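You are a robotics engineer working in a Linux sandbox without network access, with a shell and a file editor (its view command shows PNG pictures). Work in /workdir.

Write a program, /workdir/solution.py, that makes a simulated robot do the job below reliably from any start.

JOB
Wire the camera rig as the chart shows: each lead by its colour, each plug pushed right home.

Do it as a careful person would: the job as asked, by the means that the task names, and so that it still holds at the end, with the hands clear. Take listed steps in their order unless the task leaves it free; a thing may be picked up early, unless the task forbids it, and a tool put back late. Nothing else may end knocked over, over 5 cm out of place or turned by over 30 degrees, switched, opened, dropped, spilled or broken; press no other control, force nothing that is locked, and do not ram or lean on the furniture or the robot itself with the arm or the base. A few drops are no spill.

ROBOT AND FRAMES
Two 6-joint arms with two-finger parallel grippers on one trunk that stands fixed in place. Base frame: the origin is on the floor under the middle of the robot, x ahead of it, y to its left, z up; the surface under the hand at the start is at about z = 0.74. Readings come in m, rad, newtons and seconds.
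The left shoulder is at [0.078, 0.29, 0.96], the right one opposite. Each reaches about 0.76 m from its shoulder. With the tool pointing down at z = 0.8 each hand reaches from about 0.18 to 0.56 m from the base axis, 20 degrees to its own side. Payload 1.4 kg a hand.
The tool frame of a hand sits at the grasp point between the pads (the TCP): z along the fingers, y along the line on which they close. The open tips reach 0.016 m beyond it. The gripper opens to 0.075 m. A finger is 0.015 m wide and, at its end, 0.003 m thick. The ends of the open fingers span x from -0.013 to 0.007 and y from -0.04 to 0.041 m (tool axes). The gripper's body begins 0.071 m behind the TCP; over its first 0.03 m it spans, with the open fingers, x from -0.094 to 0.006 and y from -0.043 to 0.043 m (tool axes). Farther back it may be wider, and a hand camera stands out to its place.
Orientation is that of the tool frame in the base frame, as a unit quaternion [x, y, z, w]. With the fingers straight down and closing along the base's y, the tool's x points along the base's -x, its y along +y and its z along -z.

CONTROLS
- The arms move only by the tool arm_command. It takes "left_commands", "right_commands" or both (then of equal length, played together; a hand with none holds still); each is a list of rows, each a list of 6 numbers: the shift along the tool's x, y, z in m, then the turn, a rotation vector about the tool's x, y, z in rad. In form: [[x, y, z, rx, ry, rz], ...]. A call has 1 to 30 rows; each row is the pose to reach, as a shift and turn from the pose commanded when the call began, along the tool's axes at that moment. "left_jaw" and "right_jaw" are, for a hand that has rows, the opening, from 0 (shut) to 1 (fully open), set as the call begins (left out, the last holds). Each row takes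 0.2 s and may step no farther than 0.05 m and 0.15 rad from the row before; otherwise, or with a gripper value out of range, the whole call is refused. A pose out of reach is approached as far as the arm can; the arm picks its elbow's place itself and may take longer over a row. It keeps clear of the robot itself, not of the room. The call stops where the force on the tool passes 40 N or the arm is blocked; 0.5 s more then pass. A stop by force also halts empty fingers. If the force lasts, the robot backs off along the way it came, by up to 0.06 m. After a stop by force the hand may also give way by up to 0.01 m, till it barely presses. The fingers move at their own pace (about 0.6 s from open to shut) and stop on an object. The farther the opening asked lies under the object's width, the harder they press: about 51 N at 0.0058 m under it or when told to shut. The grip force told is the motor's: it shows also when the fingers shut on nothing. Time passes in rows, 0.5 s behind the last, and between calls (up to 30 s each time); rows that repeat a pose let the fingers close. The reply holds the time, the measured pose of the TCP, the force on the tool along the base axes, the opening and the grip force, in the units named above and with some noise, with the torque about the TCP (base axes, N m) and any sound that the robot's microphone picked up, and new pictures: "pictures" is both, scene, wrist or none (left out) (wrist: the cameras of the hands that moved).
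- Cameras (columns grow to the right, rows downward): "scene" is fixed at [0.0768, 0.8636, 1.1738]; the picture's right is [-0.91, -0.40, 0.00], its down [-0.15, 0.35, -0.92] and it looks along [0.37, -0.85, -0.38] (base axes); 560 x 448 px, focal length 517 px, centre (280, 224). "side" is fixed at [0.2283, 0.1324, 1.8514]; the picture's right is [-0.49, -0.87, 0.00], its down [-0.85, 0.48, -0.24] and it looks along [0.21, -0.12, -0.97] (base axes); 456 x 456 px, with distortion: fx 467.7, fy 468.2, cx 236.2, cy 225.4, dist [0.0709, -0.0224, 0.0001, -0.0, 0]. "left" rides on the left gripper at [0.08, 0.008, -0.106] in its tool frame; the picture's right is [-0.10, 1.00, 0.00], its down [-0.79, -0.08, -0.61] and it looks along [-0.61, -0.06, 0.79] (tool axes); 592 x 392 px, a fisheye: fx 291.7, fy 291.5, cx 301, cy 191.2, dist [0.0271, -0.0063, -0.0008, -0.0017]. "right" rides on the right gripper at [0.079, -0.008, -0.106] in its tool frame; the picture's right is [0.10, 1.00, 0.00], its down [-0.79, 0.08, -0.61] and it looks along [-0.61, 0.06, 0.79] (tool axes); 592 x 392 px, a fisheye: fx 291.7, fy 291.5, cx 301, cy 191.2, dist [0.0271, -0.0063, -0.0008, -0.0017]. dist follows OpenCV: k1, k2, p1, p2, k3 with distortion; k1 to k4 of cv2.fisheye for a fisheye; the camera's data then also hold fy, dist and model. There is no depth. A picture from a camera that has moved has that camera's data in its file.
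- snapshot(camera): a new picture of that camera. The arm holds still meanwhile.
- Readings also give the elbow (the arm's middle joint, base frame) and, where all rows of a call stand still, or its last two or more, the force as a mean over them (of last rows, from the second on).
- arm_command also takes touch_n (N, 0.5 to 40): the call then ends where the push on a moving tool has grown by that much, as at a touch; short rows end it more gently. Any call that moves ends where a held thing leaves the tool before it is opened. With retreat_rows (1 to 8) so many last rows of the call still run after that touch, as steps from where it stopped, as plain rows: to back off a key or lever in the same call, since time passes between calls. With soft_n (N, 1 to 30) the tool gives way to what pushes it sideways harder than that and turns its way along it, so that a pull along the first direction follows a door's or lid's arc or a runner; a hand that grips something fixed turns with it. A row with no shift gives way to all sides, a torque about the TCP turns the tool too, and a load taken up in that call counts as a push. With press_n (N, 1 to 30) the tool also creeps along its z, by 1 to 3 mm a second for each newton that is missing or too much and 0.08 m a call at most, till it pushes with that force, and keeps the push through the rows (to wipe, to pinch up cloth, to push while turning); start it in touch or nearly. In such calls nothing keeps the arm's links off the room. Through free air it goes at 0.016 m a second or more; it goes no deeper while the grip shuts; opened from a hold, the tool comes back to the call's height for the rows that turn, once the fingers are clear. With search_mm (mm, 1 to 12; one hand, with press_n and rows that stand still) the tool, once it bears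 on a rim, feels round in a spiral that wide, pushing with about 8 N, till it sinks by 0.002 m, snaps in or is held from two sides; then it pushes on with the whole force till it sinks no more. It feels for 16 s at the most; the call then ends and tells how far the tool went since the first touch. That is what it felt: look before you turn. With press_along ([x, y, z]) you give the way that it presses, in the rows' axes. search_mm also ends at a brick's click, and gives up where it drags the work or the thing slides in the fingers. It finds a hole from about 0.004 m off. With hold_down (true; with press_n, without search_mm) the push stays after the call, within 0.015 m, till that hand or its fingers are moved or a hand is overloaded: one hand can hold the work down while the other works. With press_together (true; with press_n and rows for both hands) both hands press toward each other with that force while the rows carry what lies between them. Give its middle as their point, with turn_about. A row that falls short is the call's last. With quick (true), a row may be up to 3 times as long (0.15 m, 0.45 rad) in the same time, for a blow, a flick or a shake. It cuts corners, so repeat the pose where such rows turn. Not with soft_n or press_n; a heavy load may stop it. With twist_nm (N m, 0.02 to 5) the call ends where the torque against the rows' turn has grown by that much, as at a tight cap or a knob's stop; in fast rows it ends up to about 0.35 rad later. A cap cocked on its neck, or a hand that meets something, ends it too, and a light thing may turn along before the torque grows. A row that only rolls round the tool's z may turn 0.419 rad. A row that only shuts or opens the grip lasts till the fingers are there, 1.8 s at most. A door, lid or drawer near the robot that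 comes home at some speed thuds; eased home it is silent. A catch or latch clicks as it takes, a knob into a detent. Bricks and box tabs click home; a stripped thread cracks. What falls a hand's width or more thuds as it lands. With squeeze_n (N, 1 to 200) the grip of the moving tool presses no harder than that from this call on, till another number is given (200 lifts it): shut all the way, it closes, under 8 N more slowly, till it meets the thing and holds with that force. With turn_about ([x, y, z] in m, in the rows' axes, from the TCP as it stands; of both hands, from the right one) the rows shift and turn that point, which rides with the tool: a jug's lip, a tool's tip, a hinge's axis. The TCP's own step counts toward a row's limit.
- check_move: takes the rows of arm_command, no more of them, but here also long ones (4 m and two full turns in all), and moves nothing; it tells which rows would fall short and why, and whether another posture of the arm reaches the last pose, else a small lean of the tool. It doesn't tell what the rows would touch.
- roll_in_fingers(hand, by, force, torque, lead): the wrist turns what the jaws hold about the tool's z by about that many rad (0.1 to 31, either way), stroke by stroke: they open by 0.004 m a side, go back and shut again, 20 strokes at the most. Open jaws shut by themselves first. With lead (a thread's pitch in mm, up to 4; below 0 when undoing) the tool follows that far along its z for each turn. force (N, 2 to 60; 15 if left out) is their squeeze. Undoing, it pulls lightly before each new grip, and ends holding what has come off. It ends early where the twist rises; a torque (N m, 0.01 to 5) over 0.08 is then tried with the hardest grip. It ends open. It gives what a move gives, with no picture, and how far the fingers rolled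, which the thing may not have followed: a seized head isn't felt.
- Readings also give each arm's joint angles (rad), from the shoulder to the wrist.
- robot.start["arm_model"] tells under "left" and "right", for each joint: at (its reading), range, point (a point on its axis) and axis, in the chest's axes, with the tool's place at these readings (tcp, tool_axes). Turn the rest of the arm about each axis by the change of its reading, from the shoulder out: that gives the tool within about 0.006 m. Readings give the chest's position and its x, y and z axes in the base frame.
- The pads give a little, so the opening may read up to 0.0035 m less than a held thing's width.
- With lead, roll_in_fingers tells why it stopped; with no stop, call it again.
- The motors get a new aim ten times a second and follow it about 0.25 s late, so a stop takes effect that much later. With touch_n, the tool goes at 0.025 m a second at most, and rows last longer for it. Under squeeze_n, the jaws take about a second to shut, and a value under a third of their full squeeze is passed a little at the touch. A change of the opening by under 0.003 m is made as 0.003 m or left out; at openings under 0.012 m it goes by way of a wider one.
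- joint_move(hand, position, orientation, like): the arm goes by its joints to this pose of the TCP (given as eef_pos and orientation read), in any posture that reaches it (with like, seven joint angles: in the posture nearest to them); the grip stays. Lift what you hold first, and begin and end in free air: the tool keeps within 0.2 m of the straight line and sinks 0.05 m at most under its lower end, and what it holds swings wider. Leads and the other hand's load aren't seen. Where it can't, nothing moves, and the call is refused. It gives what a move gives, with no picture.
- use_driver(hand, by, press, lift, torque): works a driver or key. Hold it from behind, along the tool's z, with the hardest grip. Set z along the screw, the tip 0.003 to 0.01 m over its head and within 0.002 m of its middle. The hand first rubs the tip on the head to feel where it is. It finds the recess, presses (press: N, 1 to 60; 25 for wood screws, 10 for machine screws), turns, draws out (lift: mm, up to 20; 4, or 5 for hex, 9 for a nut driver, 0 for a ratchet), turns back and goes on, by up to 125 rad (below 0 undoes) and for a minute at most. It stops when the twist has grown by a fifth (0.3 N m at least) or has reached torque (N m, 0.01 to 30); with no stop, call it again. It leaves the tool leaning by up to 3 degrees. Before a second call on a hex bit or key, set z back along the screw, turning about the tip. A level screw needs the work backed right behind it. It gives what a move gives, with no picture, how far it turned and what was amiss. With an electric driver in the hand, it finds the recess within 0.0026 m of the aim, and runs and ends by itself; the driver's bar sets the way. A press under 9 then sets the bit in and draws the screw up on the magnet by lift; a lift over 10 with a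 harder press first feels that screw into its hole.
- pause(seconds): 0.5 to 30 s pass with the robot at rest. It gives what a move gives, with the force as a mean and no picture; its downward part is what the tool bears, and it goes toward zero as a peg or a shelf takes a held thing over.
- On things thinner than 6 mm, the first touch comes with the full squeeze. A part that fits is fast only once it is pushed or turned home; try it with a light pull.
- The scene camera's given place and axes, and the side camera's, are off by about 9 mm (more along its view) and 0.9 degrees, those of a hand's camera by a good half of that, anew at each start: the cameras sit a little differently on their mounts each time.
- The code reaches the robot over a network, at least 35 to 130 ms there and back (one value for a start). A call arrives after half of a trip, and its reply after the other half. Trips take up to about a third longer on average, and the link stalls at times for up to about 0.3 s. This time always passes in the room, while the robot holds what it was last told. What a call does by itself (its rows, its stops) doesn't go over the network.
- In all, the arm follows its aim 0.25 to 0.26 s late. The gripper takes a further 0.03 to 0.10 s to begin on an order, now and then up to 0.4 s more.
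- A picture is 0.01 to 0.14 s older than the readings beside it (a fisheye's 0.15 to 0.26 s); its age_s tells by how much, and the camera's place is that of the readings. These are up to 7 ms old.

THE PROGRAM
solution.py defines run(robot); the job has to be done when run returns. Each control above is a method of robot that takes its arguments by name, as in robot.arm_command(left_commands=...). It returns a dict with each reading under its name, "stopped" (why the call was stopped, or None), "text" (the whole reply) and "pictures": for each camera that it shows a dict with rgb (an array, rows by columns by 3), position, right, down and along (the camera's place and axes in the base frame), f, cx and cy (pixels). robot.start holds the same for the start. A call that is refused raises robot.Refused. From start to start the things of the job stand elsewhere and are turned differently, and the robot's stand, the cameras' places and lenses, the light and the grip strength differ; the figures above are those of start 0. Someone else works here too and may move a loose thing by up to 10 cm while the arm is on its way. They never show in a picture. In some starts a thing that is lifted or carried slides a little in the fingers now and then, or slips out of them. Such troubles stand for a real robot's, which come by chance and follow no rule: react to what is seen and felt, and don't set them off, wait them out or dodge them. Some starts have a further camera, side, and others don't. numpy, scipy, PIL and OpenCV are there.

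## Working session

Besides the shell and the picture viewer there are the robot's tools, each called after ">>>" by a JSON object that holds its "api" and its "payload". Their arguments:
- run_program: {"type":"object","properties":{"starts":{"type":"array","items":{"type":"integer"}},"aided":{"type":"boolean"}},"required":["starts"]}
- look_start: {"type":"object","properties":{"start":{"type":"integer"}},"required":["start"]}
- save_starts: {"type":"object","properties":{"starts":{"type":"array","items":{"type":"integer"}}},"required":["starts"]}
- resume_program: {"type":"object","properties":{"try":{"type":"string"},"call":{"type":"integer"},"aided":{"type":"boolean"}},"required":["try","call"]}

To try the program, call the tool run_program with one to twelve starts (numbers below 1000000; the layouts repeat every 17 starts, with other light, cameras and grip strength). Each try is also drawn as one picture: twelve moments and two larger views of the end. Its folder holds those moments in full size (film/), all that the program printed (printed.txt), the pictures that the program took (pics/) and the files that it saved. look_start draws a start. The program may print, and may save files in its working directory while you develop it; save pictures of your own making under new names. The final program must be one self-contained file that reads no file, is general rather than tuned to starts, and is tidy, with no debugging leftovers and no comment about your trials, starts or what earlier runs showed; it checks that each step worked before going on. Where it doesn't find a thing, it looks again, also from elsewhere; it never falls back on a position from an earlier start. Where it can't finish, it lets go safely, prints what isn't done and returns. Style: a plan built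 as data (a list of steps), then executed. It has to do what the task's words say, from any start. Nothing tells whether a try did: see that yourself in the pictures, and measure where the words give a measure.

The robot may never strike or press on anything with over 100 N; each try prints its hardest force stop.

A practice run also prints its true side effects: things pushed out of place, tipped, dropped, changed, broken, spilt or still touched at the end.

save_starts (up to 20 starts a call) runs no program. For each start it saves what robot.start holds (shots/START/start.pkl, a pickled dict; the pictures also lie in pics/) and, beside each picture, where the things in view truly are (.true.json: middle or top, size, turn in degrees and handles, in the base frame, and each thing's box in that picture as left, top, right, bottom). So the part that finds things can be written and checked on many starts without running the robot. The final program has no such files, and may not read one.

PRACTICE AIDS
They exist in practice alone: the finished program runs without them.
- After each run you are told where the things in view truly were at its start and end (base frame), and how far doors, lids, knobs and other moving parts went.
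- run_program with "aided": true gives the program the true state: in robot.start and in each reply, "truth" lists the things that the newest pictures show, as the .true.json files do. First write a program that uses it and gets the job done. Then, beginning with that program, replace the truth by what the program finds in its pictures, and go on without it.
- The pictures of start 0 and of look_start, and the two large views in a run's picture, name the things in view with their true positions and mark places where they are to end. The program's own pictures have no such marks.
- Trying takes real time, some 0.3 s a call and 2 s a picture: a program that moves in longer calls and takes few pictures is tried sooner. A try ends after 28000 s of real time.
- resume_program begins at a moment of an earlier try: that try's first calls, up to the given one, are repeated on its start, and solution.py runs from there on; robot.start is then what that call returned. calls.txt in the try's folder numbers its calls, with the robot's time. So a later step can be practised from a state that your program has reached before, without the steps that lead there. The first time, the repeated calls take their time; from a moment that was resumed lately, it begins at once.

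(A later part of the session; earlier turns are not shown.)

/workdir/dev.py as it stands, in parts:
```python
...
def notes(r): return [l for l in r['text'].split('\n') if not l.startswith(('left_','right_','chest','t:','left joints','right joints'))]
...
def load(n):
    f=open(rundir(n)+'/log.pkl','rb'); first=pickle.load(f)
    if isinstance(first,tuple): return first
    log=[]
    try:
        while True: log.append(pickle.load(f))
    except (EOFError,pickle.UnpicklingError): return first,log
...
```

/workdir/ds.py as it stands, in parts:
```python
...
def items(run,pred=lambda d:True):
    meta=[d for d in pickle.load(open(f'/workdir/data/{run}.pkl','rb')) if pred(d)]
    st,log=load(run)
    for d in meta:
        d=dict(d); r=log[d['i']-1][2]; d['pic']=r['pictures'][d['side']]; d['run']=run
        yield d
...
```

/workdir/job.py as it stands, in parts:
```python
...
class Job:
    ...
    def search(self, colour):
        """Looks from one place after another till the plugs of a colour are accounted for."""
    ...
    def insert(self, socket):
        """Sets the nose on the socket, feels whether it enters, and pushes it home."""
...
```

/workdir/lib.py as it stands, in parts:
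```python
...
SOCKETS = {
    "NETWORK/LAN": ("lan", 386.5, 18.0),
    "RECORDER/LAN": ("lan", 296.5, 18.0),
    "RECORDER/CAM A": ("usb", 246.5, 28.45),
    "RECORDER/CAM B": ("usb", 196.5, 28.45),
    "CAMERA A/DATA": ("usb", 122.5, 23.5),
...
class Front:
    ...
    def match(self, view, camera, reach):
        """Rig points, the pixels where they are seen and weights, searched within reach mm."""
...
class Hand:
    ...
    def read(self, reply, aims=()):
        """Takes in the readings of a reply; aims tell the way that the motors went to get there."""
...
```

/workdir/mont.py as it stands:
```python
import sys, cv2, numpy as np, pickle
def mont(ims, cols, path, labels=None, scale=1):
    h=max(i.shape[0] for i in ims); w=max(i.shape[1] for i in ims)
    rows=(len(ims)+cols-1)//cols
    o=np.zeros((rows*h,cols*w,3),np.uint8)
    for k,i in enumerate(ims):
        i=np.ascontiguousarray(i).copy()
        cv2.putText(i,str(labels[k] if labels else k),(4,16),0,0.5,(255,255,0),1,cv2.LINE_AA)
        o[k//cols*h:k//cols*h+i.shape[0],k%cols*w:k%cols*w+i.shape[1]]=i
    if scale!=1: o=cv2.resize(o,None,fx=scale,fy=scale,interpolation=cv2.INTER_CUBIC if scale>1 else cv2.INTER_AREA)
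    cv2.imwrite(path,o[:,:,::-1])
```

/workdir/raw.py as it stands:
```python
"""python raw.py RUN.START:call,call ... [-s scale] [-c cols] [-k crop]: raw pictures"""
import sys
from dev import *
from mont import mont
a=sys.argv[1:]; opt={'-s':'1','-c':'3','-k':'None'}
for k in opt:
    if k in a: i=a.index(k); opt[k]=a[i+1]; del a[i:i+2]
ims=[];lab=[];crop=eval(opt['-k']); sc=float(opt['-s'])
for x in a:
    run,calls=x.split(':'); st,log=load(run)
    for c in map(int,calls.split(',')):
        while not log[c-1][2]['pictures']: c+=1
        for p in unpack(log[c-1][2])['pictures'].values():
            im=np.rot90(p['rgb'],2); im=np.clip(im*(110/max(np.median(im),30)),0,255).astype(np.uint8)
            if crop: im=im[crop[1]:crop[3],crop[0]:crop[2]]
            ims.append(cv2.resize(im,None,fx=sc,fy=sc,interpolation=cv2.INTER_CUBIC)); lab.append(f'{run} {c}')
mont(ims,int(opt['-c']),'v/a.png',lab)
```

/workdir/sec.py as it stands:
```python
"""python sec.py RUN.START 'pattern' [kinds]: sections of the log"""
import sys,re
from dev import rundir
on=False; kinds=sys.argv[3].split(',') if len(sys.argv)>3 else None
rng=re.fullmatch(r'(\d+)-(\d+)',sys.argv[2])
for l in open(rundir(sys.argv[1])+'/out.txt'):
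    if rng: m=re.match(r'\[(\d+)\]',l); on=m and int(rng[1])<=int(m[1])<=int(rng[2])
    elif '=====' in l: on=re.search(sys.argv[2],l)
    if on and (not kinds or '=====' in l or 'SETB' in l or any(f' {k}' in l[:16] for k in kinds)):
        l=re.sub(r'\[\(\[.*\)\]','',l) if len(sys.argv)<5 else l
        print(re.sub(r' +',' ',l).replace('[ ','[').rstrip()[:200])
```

```bash
cd /workdir && for a in 2:98-101 10:75-78 10:134-137 11:75-78 14:73-76 13:65-68; do python sec.py 22.${a%:*} ${a#*:} note,SETB | cut -c1-210; done; python raw.py 22.2:99 22.10:76,135 22.11:76 22.14:74 22.13:66 -s 0.75 -c 3; python - <<'EOF'
import sys; sys.path.insert(0,'/workdir')
from dev import *
st,log=load('22.2'); print({t['name'] for n,k,r in log for t in r.get('truth',[])})
EOF
```

```text
[98] note 13 [0.2 -0.5 0.3 0.1 -0.2 -0.0]
[98] ===== orange SUPPLY/LAMP [-158.8 -337.8 -35.5 0.0 0.0 11.8] try 1
[99] note 0 [0.0 0.0 0.0 0.0 0.0 0.0]
[99] SETBACK approach the plug is not where it was
[101] ===== search orange
[75] note 26 [0.2 -0.2 0.5 -0.0 -0.2 -0.0] bl(-37,-234,-14 s0.69 c0.00 v0.00 t8) bl(-50,-283,-15 s0.62 c0.00 v0.00 t3)
[75] ===== orange LAMP/POWER [-139.7 -379.5 -35.4 0.0 0.0 2.2] try 1
[76] note 15 [0.5 0.7 -0.1 0.3 -0.2 -0.0] pu(-144,-143,14 s0.69 c0.00 v0.00 t13) bl(-37,-234,-12 s0.76 c0.00 v0.00 t0)
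[76] SETBACK approach the plug is not where it was
[78] ===== search orange
[134] note 28 [0.1 0.5 0.6 0.0 -0.2 -0.1] ye(-59,44,-21 s0.82 c0.00 v0.41 t4) ye(-39,91,-20 s0.85 c0.00 v0.00 t0)
[134] ===== purple CAMERA B/SYNC [-154.7 -92.1 -35.4 0.0 0.0 13.1] try 1
[135] note 14 [-0.1 -0.4 0.5 -0.3 -0.1 -0.0]
[135] SETBACK approach the plug is not where it was
[137] ===== search purple
[75] note 22 [0.2 0.2 0.2 0.1 -0.1 0.0] pu(-73,-166,-25 s0.65 c0.59 v0.00 t4) pu(-50,-120,-24 s0.75 c0.00 v0.00 t4)
[75] ===== orange LAMP/POWER [-194.5 -375.8 -35.5 0.0 0.0 -31.7] try 1
[76] note 7 [0.2 -0.0 0.4 0.1 -0.1 0.0] pu(-73,-165,-24 s0.77 c0.27 v0.00 t5)
[76] SETBACK approach the plug is not where it was
[78] ===== green RECORDER/CAM B [-65.4 161.8 -35.9 0.0 0.0 14.4] try 1
[73] note 35 [-0.2 0.7 1.3 0.1 -0.1 -0.0] ye(-17,52,12 s0.87 c0.00 v0.00 t14)
[73] ===== yellow TRIGGER/SYNC A [-16.6 51.6 -35.3 0.0 0.0 11.6] try 1
[74] note 0 [0.0 0.0 0.0 0.0 0.0 0.0] gr(-72,188,-0 s0.71 c0.23 v0.00 t12)
[74] SETBACK approach the plug is not where it was
[76] ===== search white
[65] note 35 [-0.3 0.3 0.5 -0.0 -0.1 -0.1] gr(-93,148,-11 s0.84 c0.00 v0.00 t0) ye(-46,57,-5 s0.80 c0.02 v0.00 t5) ye(-52,8,-6 s0.82 c0.05 v0.00 t2)
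[65] ===== black TRIGGER/POWER [-21.4 -236.3 -35.4 0.0 0.0 34.6] try 2
[66] note 19 [-0.0 0.3 0.6 0.8 -0.2 -0.3]
[66] SETBACK approach the plug is not where it was
[68] ===== search black
{'black lead', 'purple lead', 'red lead', 'purple plug', 'red plug', 'white plug', 'yellow plug', 'green plug', 'white lead', 'green lead', 'yellow lead'}
```

View /workdir/v/a.png

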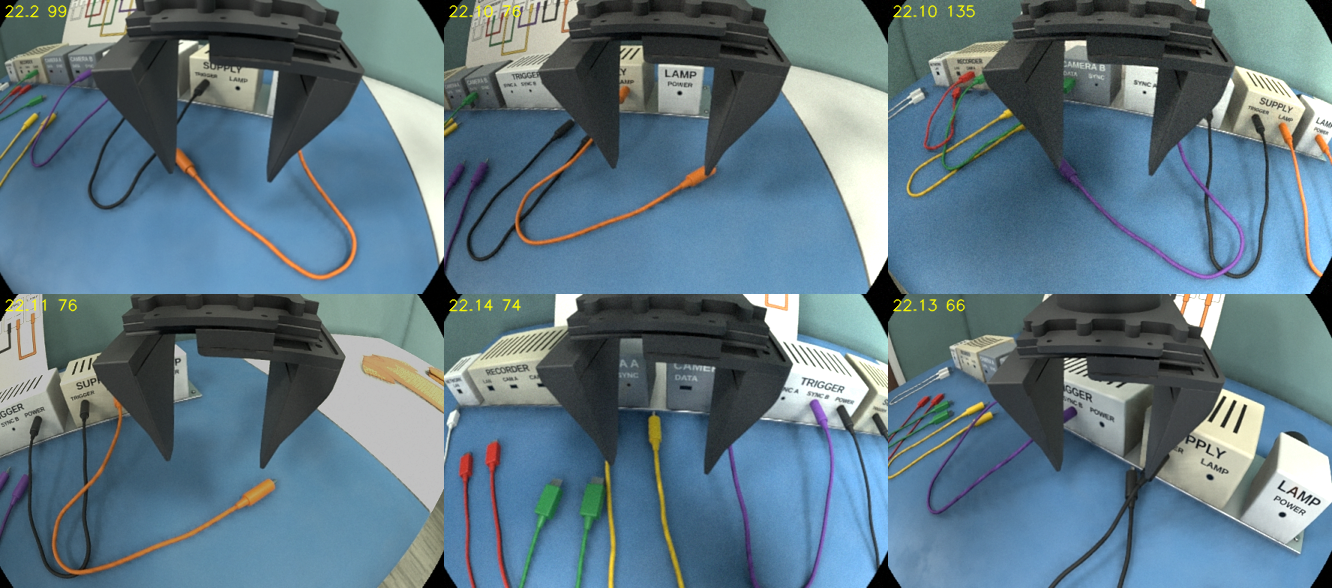

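```bash
cd /workdir && python raw.py 22.5:189,192,193 22.15:130,133,134 22.1:230,233,234 22.4:253,256,257 -s 0.72 -c 3
```

```text
(no output)
```

View /workdir/v/a.png

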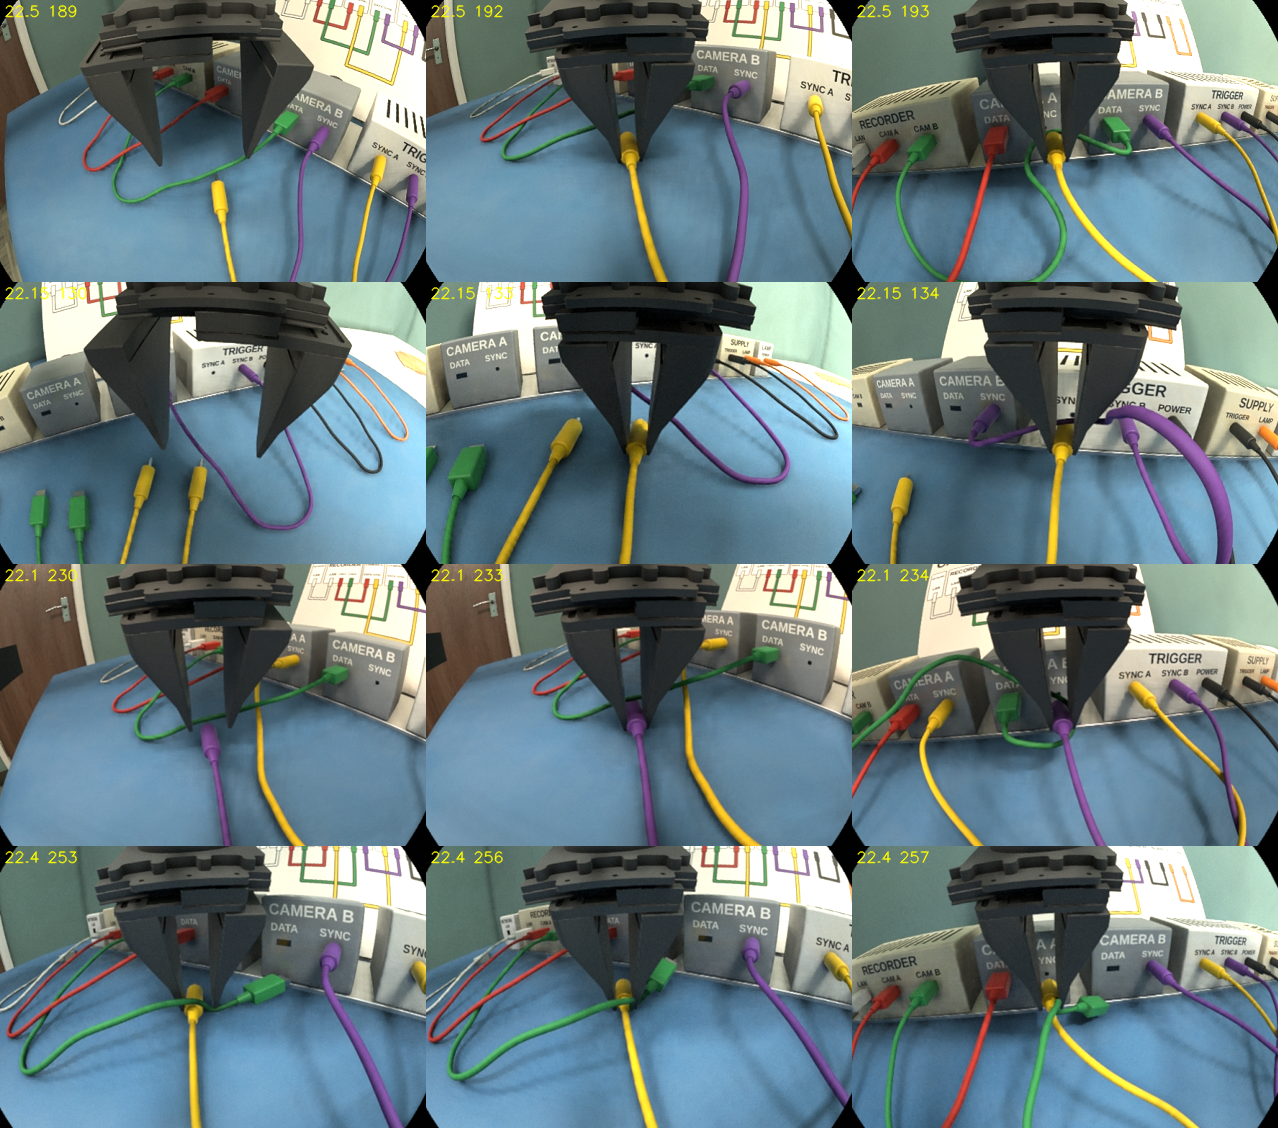

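```bash
cd /workdir && for s in 13 16 11 15; do python - <<EOF
import re
L=open('runs/022_start$s/out.txt').read().split('\n')
for i,l in enumerate(L):
    if '=====' in l: j=i
    if re.search('not get down|plug alone|not under',l):
        print('--- $s',l)
        for k in range(j,i):
            if re.match(r'\[\d+\] (====|tow|pick|width)',L[k]):
                t=re.sub(r' +',' ',L[k]).replace('[ ','[')
                t=re.sub(r'(pick \d+) \[[^\]]*\]',r'\1',t)
                if k>i-4 or 'pick' not in t or 'pick' not in L[k-1]: print('   ',t[:130])
EOF
done
```

```text
--- 13 [51] SETBACK pick the grip is not on the plug alone
    [45] ===== black TRIGGER/POWER [-21.4 -236.3 -35.4 0.0 0.0 34.6] try 1
    [46] tow black right [-63.0 0.0 -3.4 0.0 0.0 0.0] 24 False 0.0
    [47] pick 12 plug [-20.5 -235.6 -36.1 -0.0 0.0 35.4] 0.36 off [1.7 1.1 24.3 0.0 -0.5 -1.0] [0.2 0.2 1.1]
    [50] pick 10 plug [-24.7 -241.9 -34.1 0.0 -0.0 27.5] 0.65 off [-2.1 -4.3 1.0 0.0 -0.1 7.1] [-1.9 -0.7 5.7]
    [50] pick 10 plug [-24.6 -241.8 -34.2 0.0 -0.0 27.5] 0.63 off [-2.2 -4.4 1.2 0.0 -0.1 7.1] [-1.9 -0.7 5.7]
    [51] width 0.0 10.2
--- 13 [143] SETBACK pick the fingers do not get down beside the plug
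    [139] ===== green RECORDER/CAM B [-84.1 161.0 -36.0 0.0 0.0 39.3] try 1
    [141] pick 12 plug [-83.1 161.0 -37.9 -0.1 -0.2 39.5] 0.84 off [0.6 -3.2 24.7 -0.2 0.1 -1.1] [0.3 -0.5 0.4]
    [142] pick 7 plug [-82.8 162.3 -38.0 -0.1 -0.2 41.1] 0.73 off [3.7 -4.3 11.9 -0.3 -0.8 -1.6] [-1.6 0.1 8.2]
    [143] pick 7 plug [-82.7 162.6 -38.0 -0.1 -0.3 41.5] 0.71 off [3.8 -4.1 12.0 -0.6 -1.3 -0.8] [-1.3 -0.6 9.6]
--- 13 [362] SETBACK pick the fingers do not get down beside the plug
    [356] ===== black TRIGGER/POWER [-62.5 -360.0 -35.4 0.0 0.0 -26.7] try 6
    [358] pick 11 plug [-58.4 -361.4 -38.0 -0.1 -0.2 -26.6] 0.78 off [-4.2 -0.7 25.6 0.1 0.1 0.3] [-0.1 -0.3 0.4]
    [360] pick 6 plug [-61.0 -360.4 -36.4 -0.0 -0.2 -26.6] 0.6 off [5.7 -3.2 0.1 -0.0 0.7 -0.2] [-2.8 0.1 6.5]
    [361] pick 7 plug [-54.0 -363.8 -40.0 -0.0 -0.0 -27.2] 0.67 off [-7.2 2.3 3.6 0.1 0.2 0.5] [-1.2 -0.6 3.8]
    [362] pick 6 plug [-52.3 -364.2 -41.0 0.0 -0.0 -26.1] 0.61 off [-5.1 2.5 4.5 -0.1 0.7 -0.9] [-5.8 0.8 10.1]
--- 16 [86] SETBACK pick the fingers do not get down beside the plug
    [82] ===== yellow CAMERA A/SYNC [-16.2 16.3 -35.4 0.0 0.0 -22.8] try 1
    [85] pick 17 plug [-16.5 14.8 -35.3 -0.1 -0.4 -25.7] 1.0 off [4.3 -2.1 18.3 0.2 0.3 0.8] [-0.2 0.1 0.6]
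    [86] pick 15 plug [-16.3 14.8 -35.4 -0.1 -0.5 -25.7] 0.99 off [4.2 -3.2 12.7 0.1 -0.3 0.4] [-5.8 2.3 8.5]
--- 16 [154] SETBACK pick the fingers do not get down beside the plug
    [148] ===== yellow CAMERA A/SYNC [-16.0 14.4 -35.3 0.0 0.0 -26.1] try 2
    [150] pick 18 plug [-16.4 15.0 -35.1 -0.1 -0.5 -25.5] 1.0 off [0.3 0.5 23.3 0.0 0.0 0.4] [-0.1 0.3 0.6]
    [152] pick 11 plug [-15.8 14.7 -35.2 -0.1 -0.5 -25.4] 0.96 off [-0.4 0.9 7.0 0.5 0.6 -0.1] [-5.1 1.8 7.5]
    [153] pick 12 plug [-16.4 14.8 -35.1 -0.1 -0.5 -25.7] 0.99 off [-0.6 0.6 5.9 0.6 0.4 0.5] [-3.6 1.2 5.6]
    [154] pick 10 plug [-16.2 14.8 -35.3 -0.1 -0.5 -25.5] 0.98 off [-1.9 1.0 5.4 0.7 1.0 0.1] [-3.7 1.4 5.1]
--- 16 [206] SETBACK pick the fingers do not get down beside the plug
    [203] ===== green CAMERA B/DATA [-8.5 132.7 -35.8 0.0 0.0 20.2] try 1
    [204] tow yellow left [-29.0 0.0 0.0 0.0 0.0 0.0] 24 False 0.04
    [205] pick 10 plug [-21.7 7.6 -35.8 -0.1 -0.2 -45.7] 0.91 off [-0.2 -0.7 26.1 0.4 -0.2 0.1] [0.0 0.2 0.8]
    [206] pick 8 plug [-21.8 7.5 -35.6 -0.2 -0.5 -45.9] 0.9 off [0.0 -0.6 12.0 0.7 0.2 0.3] [-4.9 2.3 8.8]
--- 11 [238] SETBACK pick the grip is not on the plug alone
    [231] ===== yellow TRIGGER/SYNC A [-66.2 -38.7 -35.4 0.0 0.0 -30.9] try 1
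    [232] tow yellow right [-29.0 0.0 0.0 0.0 0.0 0.0] 24 False 0.05
    [233] pick 5 plug [-66.6 -38.0 -36.7 -0.0 -0.1 -31.7] 0.83 off [-0.3 -0.2 21.5 0.7 0.6 -0.1] [0.0 -0.4 0.8]
    [237] pick 4 plug [-61.1 -34.7 -36.6 -0.1 -0.1 -36.7] 0.77 off [-5.7 -0.3 0.5 0.4 0.5 -0.5] [-0.7 -0.5 2.9]
    [237] pick 4 plug [-61.9 -34.2 -36.2 -0.0 -0.0 -36.8] 0.81 off [-5.0 -0.7 0.0 0.3 0.4 -0.5] [-0.7 -0.5 2.9]
    [238] width 0.0063 52.1
--- 15 [240] SETBACK pick the plug is not under the hand
    [235] ===== yellow TRIGGER/SYNC A [-145.0 -73.7 -35.3 0.0 0.0 0.0] try 3
    [237] pick 8 plug [-150.8 -101.7 -40.1 -0.1 -0.1 -61.9] 0.96 off [-4.8 0.2 22.7 -0.0 0.3 0.7] [0.1 0.1 0.3]
    [239] pick 7 plug [-147.4 -98.9 -39.9 -0.0 -0.0 -59.6] 0.66 off [-2.3 -2.4 1.2 -0.1 -0.3 -2.9] [-0.2 -0.2 3.2]
    [239] pick 7 plug [-148.6 -96.8 -38.6 0.2 0.3 -59.6] 0.64 off [-1.2 -4.4 -0.3 -0.4 -0.5 -2.9] [-0.2 -0.2 3.2]
    [240] pick 7 plug [-145.2 -92.9 -37.5 -0.0 -0.0 -58.5] 0.3 off [-0.1 -4.2 -1.6 0.4 -0.7 -1.7] [-0.3 -0.3 4.2]
```

```bash
cd /workdir && python - <<'EOF'
import re,glob,numpy as np,collections
exec(open('lib.py').read())
np.set_printoptions(suppress=True,precision=1,linewidth=200)
R=collections.defaultdict(list)
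for f in sorted(glob.glob('runs/022_*/out.txt')):
    for l in open(f):
        m=re.match(r'\[(\d+)\] seat (\S+ ?\S*/[A-Z ]+?) (\d+) \[([^\]]*)\] (\S+) (\S+)',l)
        if m:
            v=np.array(m[4].split(),float); k=SOCKETS[m[2]][0]
            if float(m[6])>.5 and float(m[5])>.3:
                R[k].append(np.r_[v,float(m[5])])
                if abs(v[5])>1.8 or v[0]<-1.5 or abs(v[4])>3: print(f[14:16],m[1],m[2],m[3],v,m[5])
for k,v in R.items():
    v=np.array(v); print(k,len(v),'x',np.percentile(v[:,0],[2,10,50,90,98]),'pitch',np.percentile(v[:,4],[2,10,50,90,98]),'yaw',np.percentile(v[:,5],[2,10,50,90,98]),'ag',np.percentile(v[:,6],[2,50]))
EOF
```

```text
1/ 149 NETWORK/LAN 15 [ 0.6 -0.4 -0.2  0.3 -3.5 -1. ] 0.76
10 180 RECORDER/CAM B 30 [-1.1 -1.1 -0.6 -0.4 -0.3  2. ] 0.33
10 270 RECORDER/CAM B 30 [-1.2 -0.2 -0.4 -0.2 -2.8  5.1] 0.98
10 353 RECORDER/CAM B 20 [-1.3 -0.2 -0.4 -0.1 -2.6  4.6] 0.97
11 301 RECORDER/CAM B 18 [-0.6 -0.3 -0.4  0.  -3.8  3.4] 1.0
12 60 RECORDER/CAM B 32 [ 1.2 -0.1 -0.3  0.2 -3.1 -0.2] 0.9
14 154 NETWORK/LAN 13 [ 0.5 -0.5  0.1 -0.1 -4.1 -0.4] 0.73
14 259 CAMERA B/DATA 27 [-0.4  0.2 -0.4 -0.  -3.8 -3.1] 1.0
14 259 RECORDER/CAM B 27 [-1.2 -0.1 -0.4 -0.  -1.6  3.8] 1.0
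15 162 RECORDER/CAM A 25 [ 0.3  0.2 -0.4  0.4  0.9 -2.2] 1.0
16 315 CAMERA A/DATA 22 [-3.   1.1 -0.1  1.7 -2.6 -7.5] 0.89
16 316 CAMERA A/DATA 21 [-3.   1.  -0.2  1.7 -2.4 -7.6] 1.0
2/ 236 NETWORK/LAN 10 [ 0.9 -0.5 -0.   0.5 -3.4 -0.6] 0.81
4/ 240 RECORDER/LAN 15 [-0.2 -0.4  0.6  0.2 -4.  -0.6] 0.95
4/ 341 NETWORK/LAN 11 [ 0.7 -0.2  0.1 -0.3 -4.9 -0.6] 0.84
5/ 188 CAMERA B/DATA 18 [ 1.  -0.  -0.4 -0.1 -3.3  0.1] 0.98
9/ 104 NETWORK/LAN 16 [-0.2 -0.4  0.6 -0.  -5.6 -0.5] 0.68
dc 112 x [-0.4  0.4  0.9  1.4  1.7] pitch [-2.2 -1.6 -0.4  1.   1.5] yaw [-1.  -0.5  0.1  0.7  1. ] ag [0.8 1. ]
jack 108 x [0.  0.4 0.8 1.2 1.5] pitch [-1.7 -1.4 -0.5  1.   1.8] yaw [-1.1 -0.8 -0.2  0.6  1. ] ag [0.7 1. ]
usb 104 x [-1.3 -0.4  0.6  1.4  1.6] pitch [-3.3 -2.2 -0.8  0.6  1.7] yaw [-3.  -0.7 -0.1  0.9  3.8] ag [0.9 1. ]
lan 48 x [-0.7 -0.4 -0.1  0.5  0.9] pitch [-4.9 -3.4 -0.8  0.7  1. ] yaw [-0.7 -0.6 -0.1  0.3  0.5] ag [0.7 0.9]
```

```bash
cd /workdir && python - <<'EOF'
import re,glob,collections
from dev import *
C=collections.Counter(); ex={}
for d in sorted(glob.glob('runs/02[012]_*')+glob.glob('runs/018_*')):
    try: st,log=load(d[5:8]+'.'+d.split('start')[1])
    except Exception as e: continue
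    for n,k,r in log:
        for l in notes(r):
            key=re.sub(r'-?\d+(\.\d+)?','#',l)[:170]
            if key.startswith(('picture','heard','truth')): continue
            C[key]+=1; ex[key]=(d,r.get('stopped'),[q for q in r if not q.startswith(('left','right','chest'))])
for k,c in C.most_common(25): print(c,k,'|',ex[k][1] and str(ex[k][1])[:30], ex[k][2] if c<200 else '')
EOF
```

```text
6954 stops so far: # | None 
772 stops so far: #, the hardest at # N | None 
273 head pan, tilt: [#, #] | None 
106 stopped in row # (left hand): the arm was blocked; the commanded pose is now the measured one | stopped in row 5 (left hand):  ['stopped', 'text', 't', 'heard', 'stops so far', 'stopped in row 5 (left hand)', 'truth', 'pictures']
80 stopped in row # (right hand): the arm was blocked; the commanded pose is now the measured one | stopped in row 5 (right hand): ['stopped', 'text', 't', 'heard', 'stops so far', 'stopped in row 5 (right hand)', 'truth', 'pictures']
10 stopped in row # (left hand): the arm was blocked (hand on something outside); the commanded pose is now the measured one | stopped in row 5 (left hand):  ['stopped', 'text', 't', 'heard', 'stops so far', 'stopped in row 5 (left hand)', 'truth', 'pictures']
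3 stopped in row # (right hand): the arm was blocked (hand on something outside); the commanded pose is now the measured one | stopped in row 5 (right hand): ['stopped', 'text', 't', 'stops so far', 'stopped in row 5 (right hand)', 'truth', 'pictures']
3 left hand out of reach, approached as far as the arm can: row # (row #: the arm can't take that pose from this posture; short by # m and # rad) | None ['stopped', 'text', 't', 'stops so far', 'truth', 'pictures']
3 left hand out of reach, approached as far as the arm can: row # (row #: joint # at its end (# is at the shoulder); short by # m and # rad) | None ['stopped', 'text', 't', 'stops so far', 'truth', 'pictures']
1 stopped in row # (right hand): the force on the tool passed its limit at # N (the readings are from after the stop); the commanded pose is now the measured one | stopped in row 3 (right hand): ['stopped', 'text', 't', 'stops so far', 'stopped in row 3 (right hand)', 'truth', 'pictures']
1 stopped in row # (left hand): the held thing left the tool; the commanded pose is now the measured one | stopped in row 5 (left hand):  ['stopped', 'text', 't', 'stopped in row 5 (left hand)', 'truth', 'pictures']
1 stopped in row # (left hand): the force on the tool passed its limit at # N (the readings are from after the stop); the commanded pose is now the measured one | stopped in row 3 (left hand):  ['stopped', 'text', 't', 'stops so far', 'stopped in row 3 (left hand)', 'truth', 'pictures']
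```

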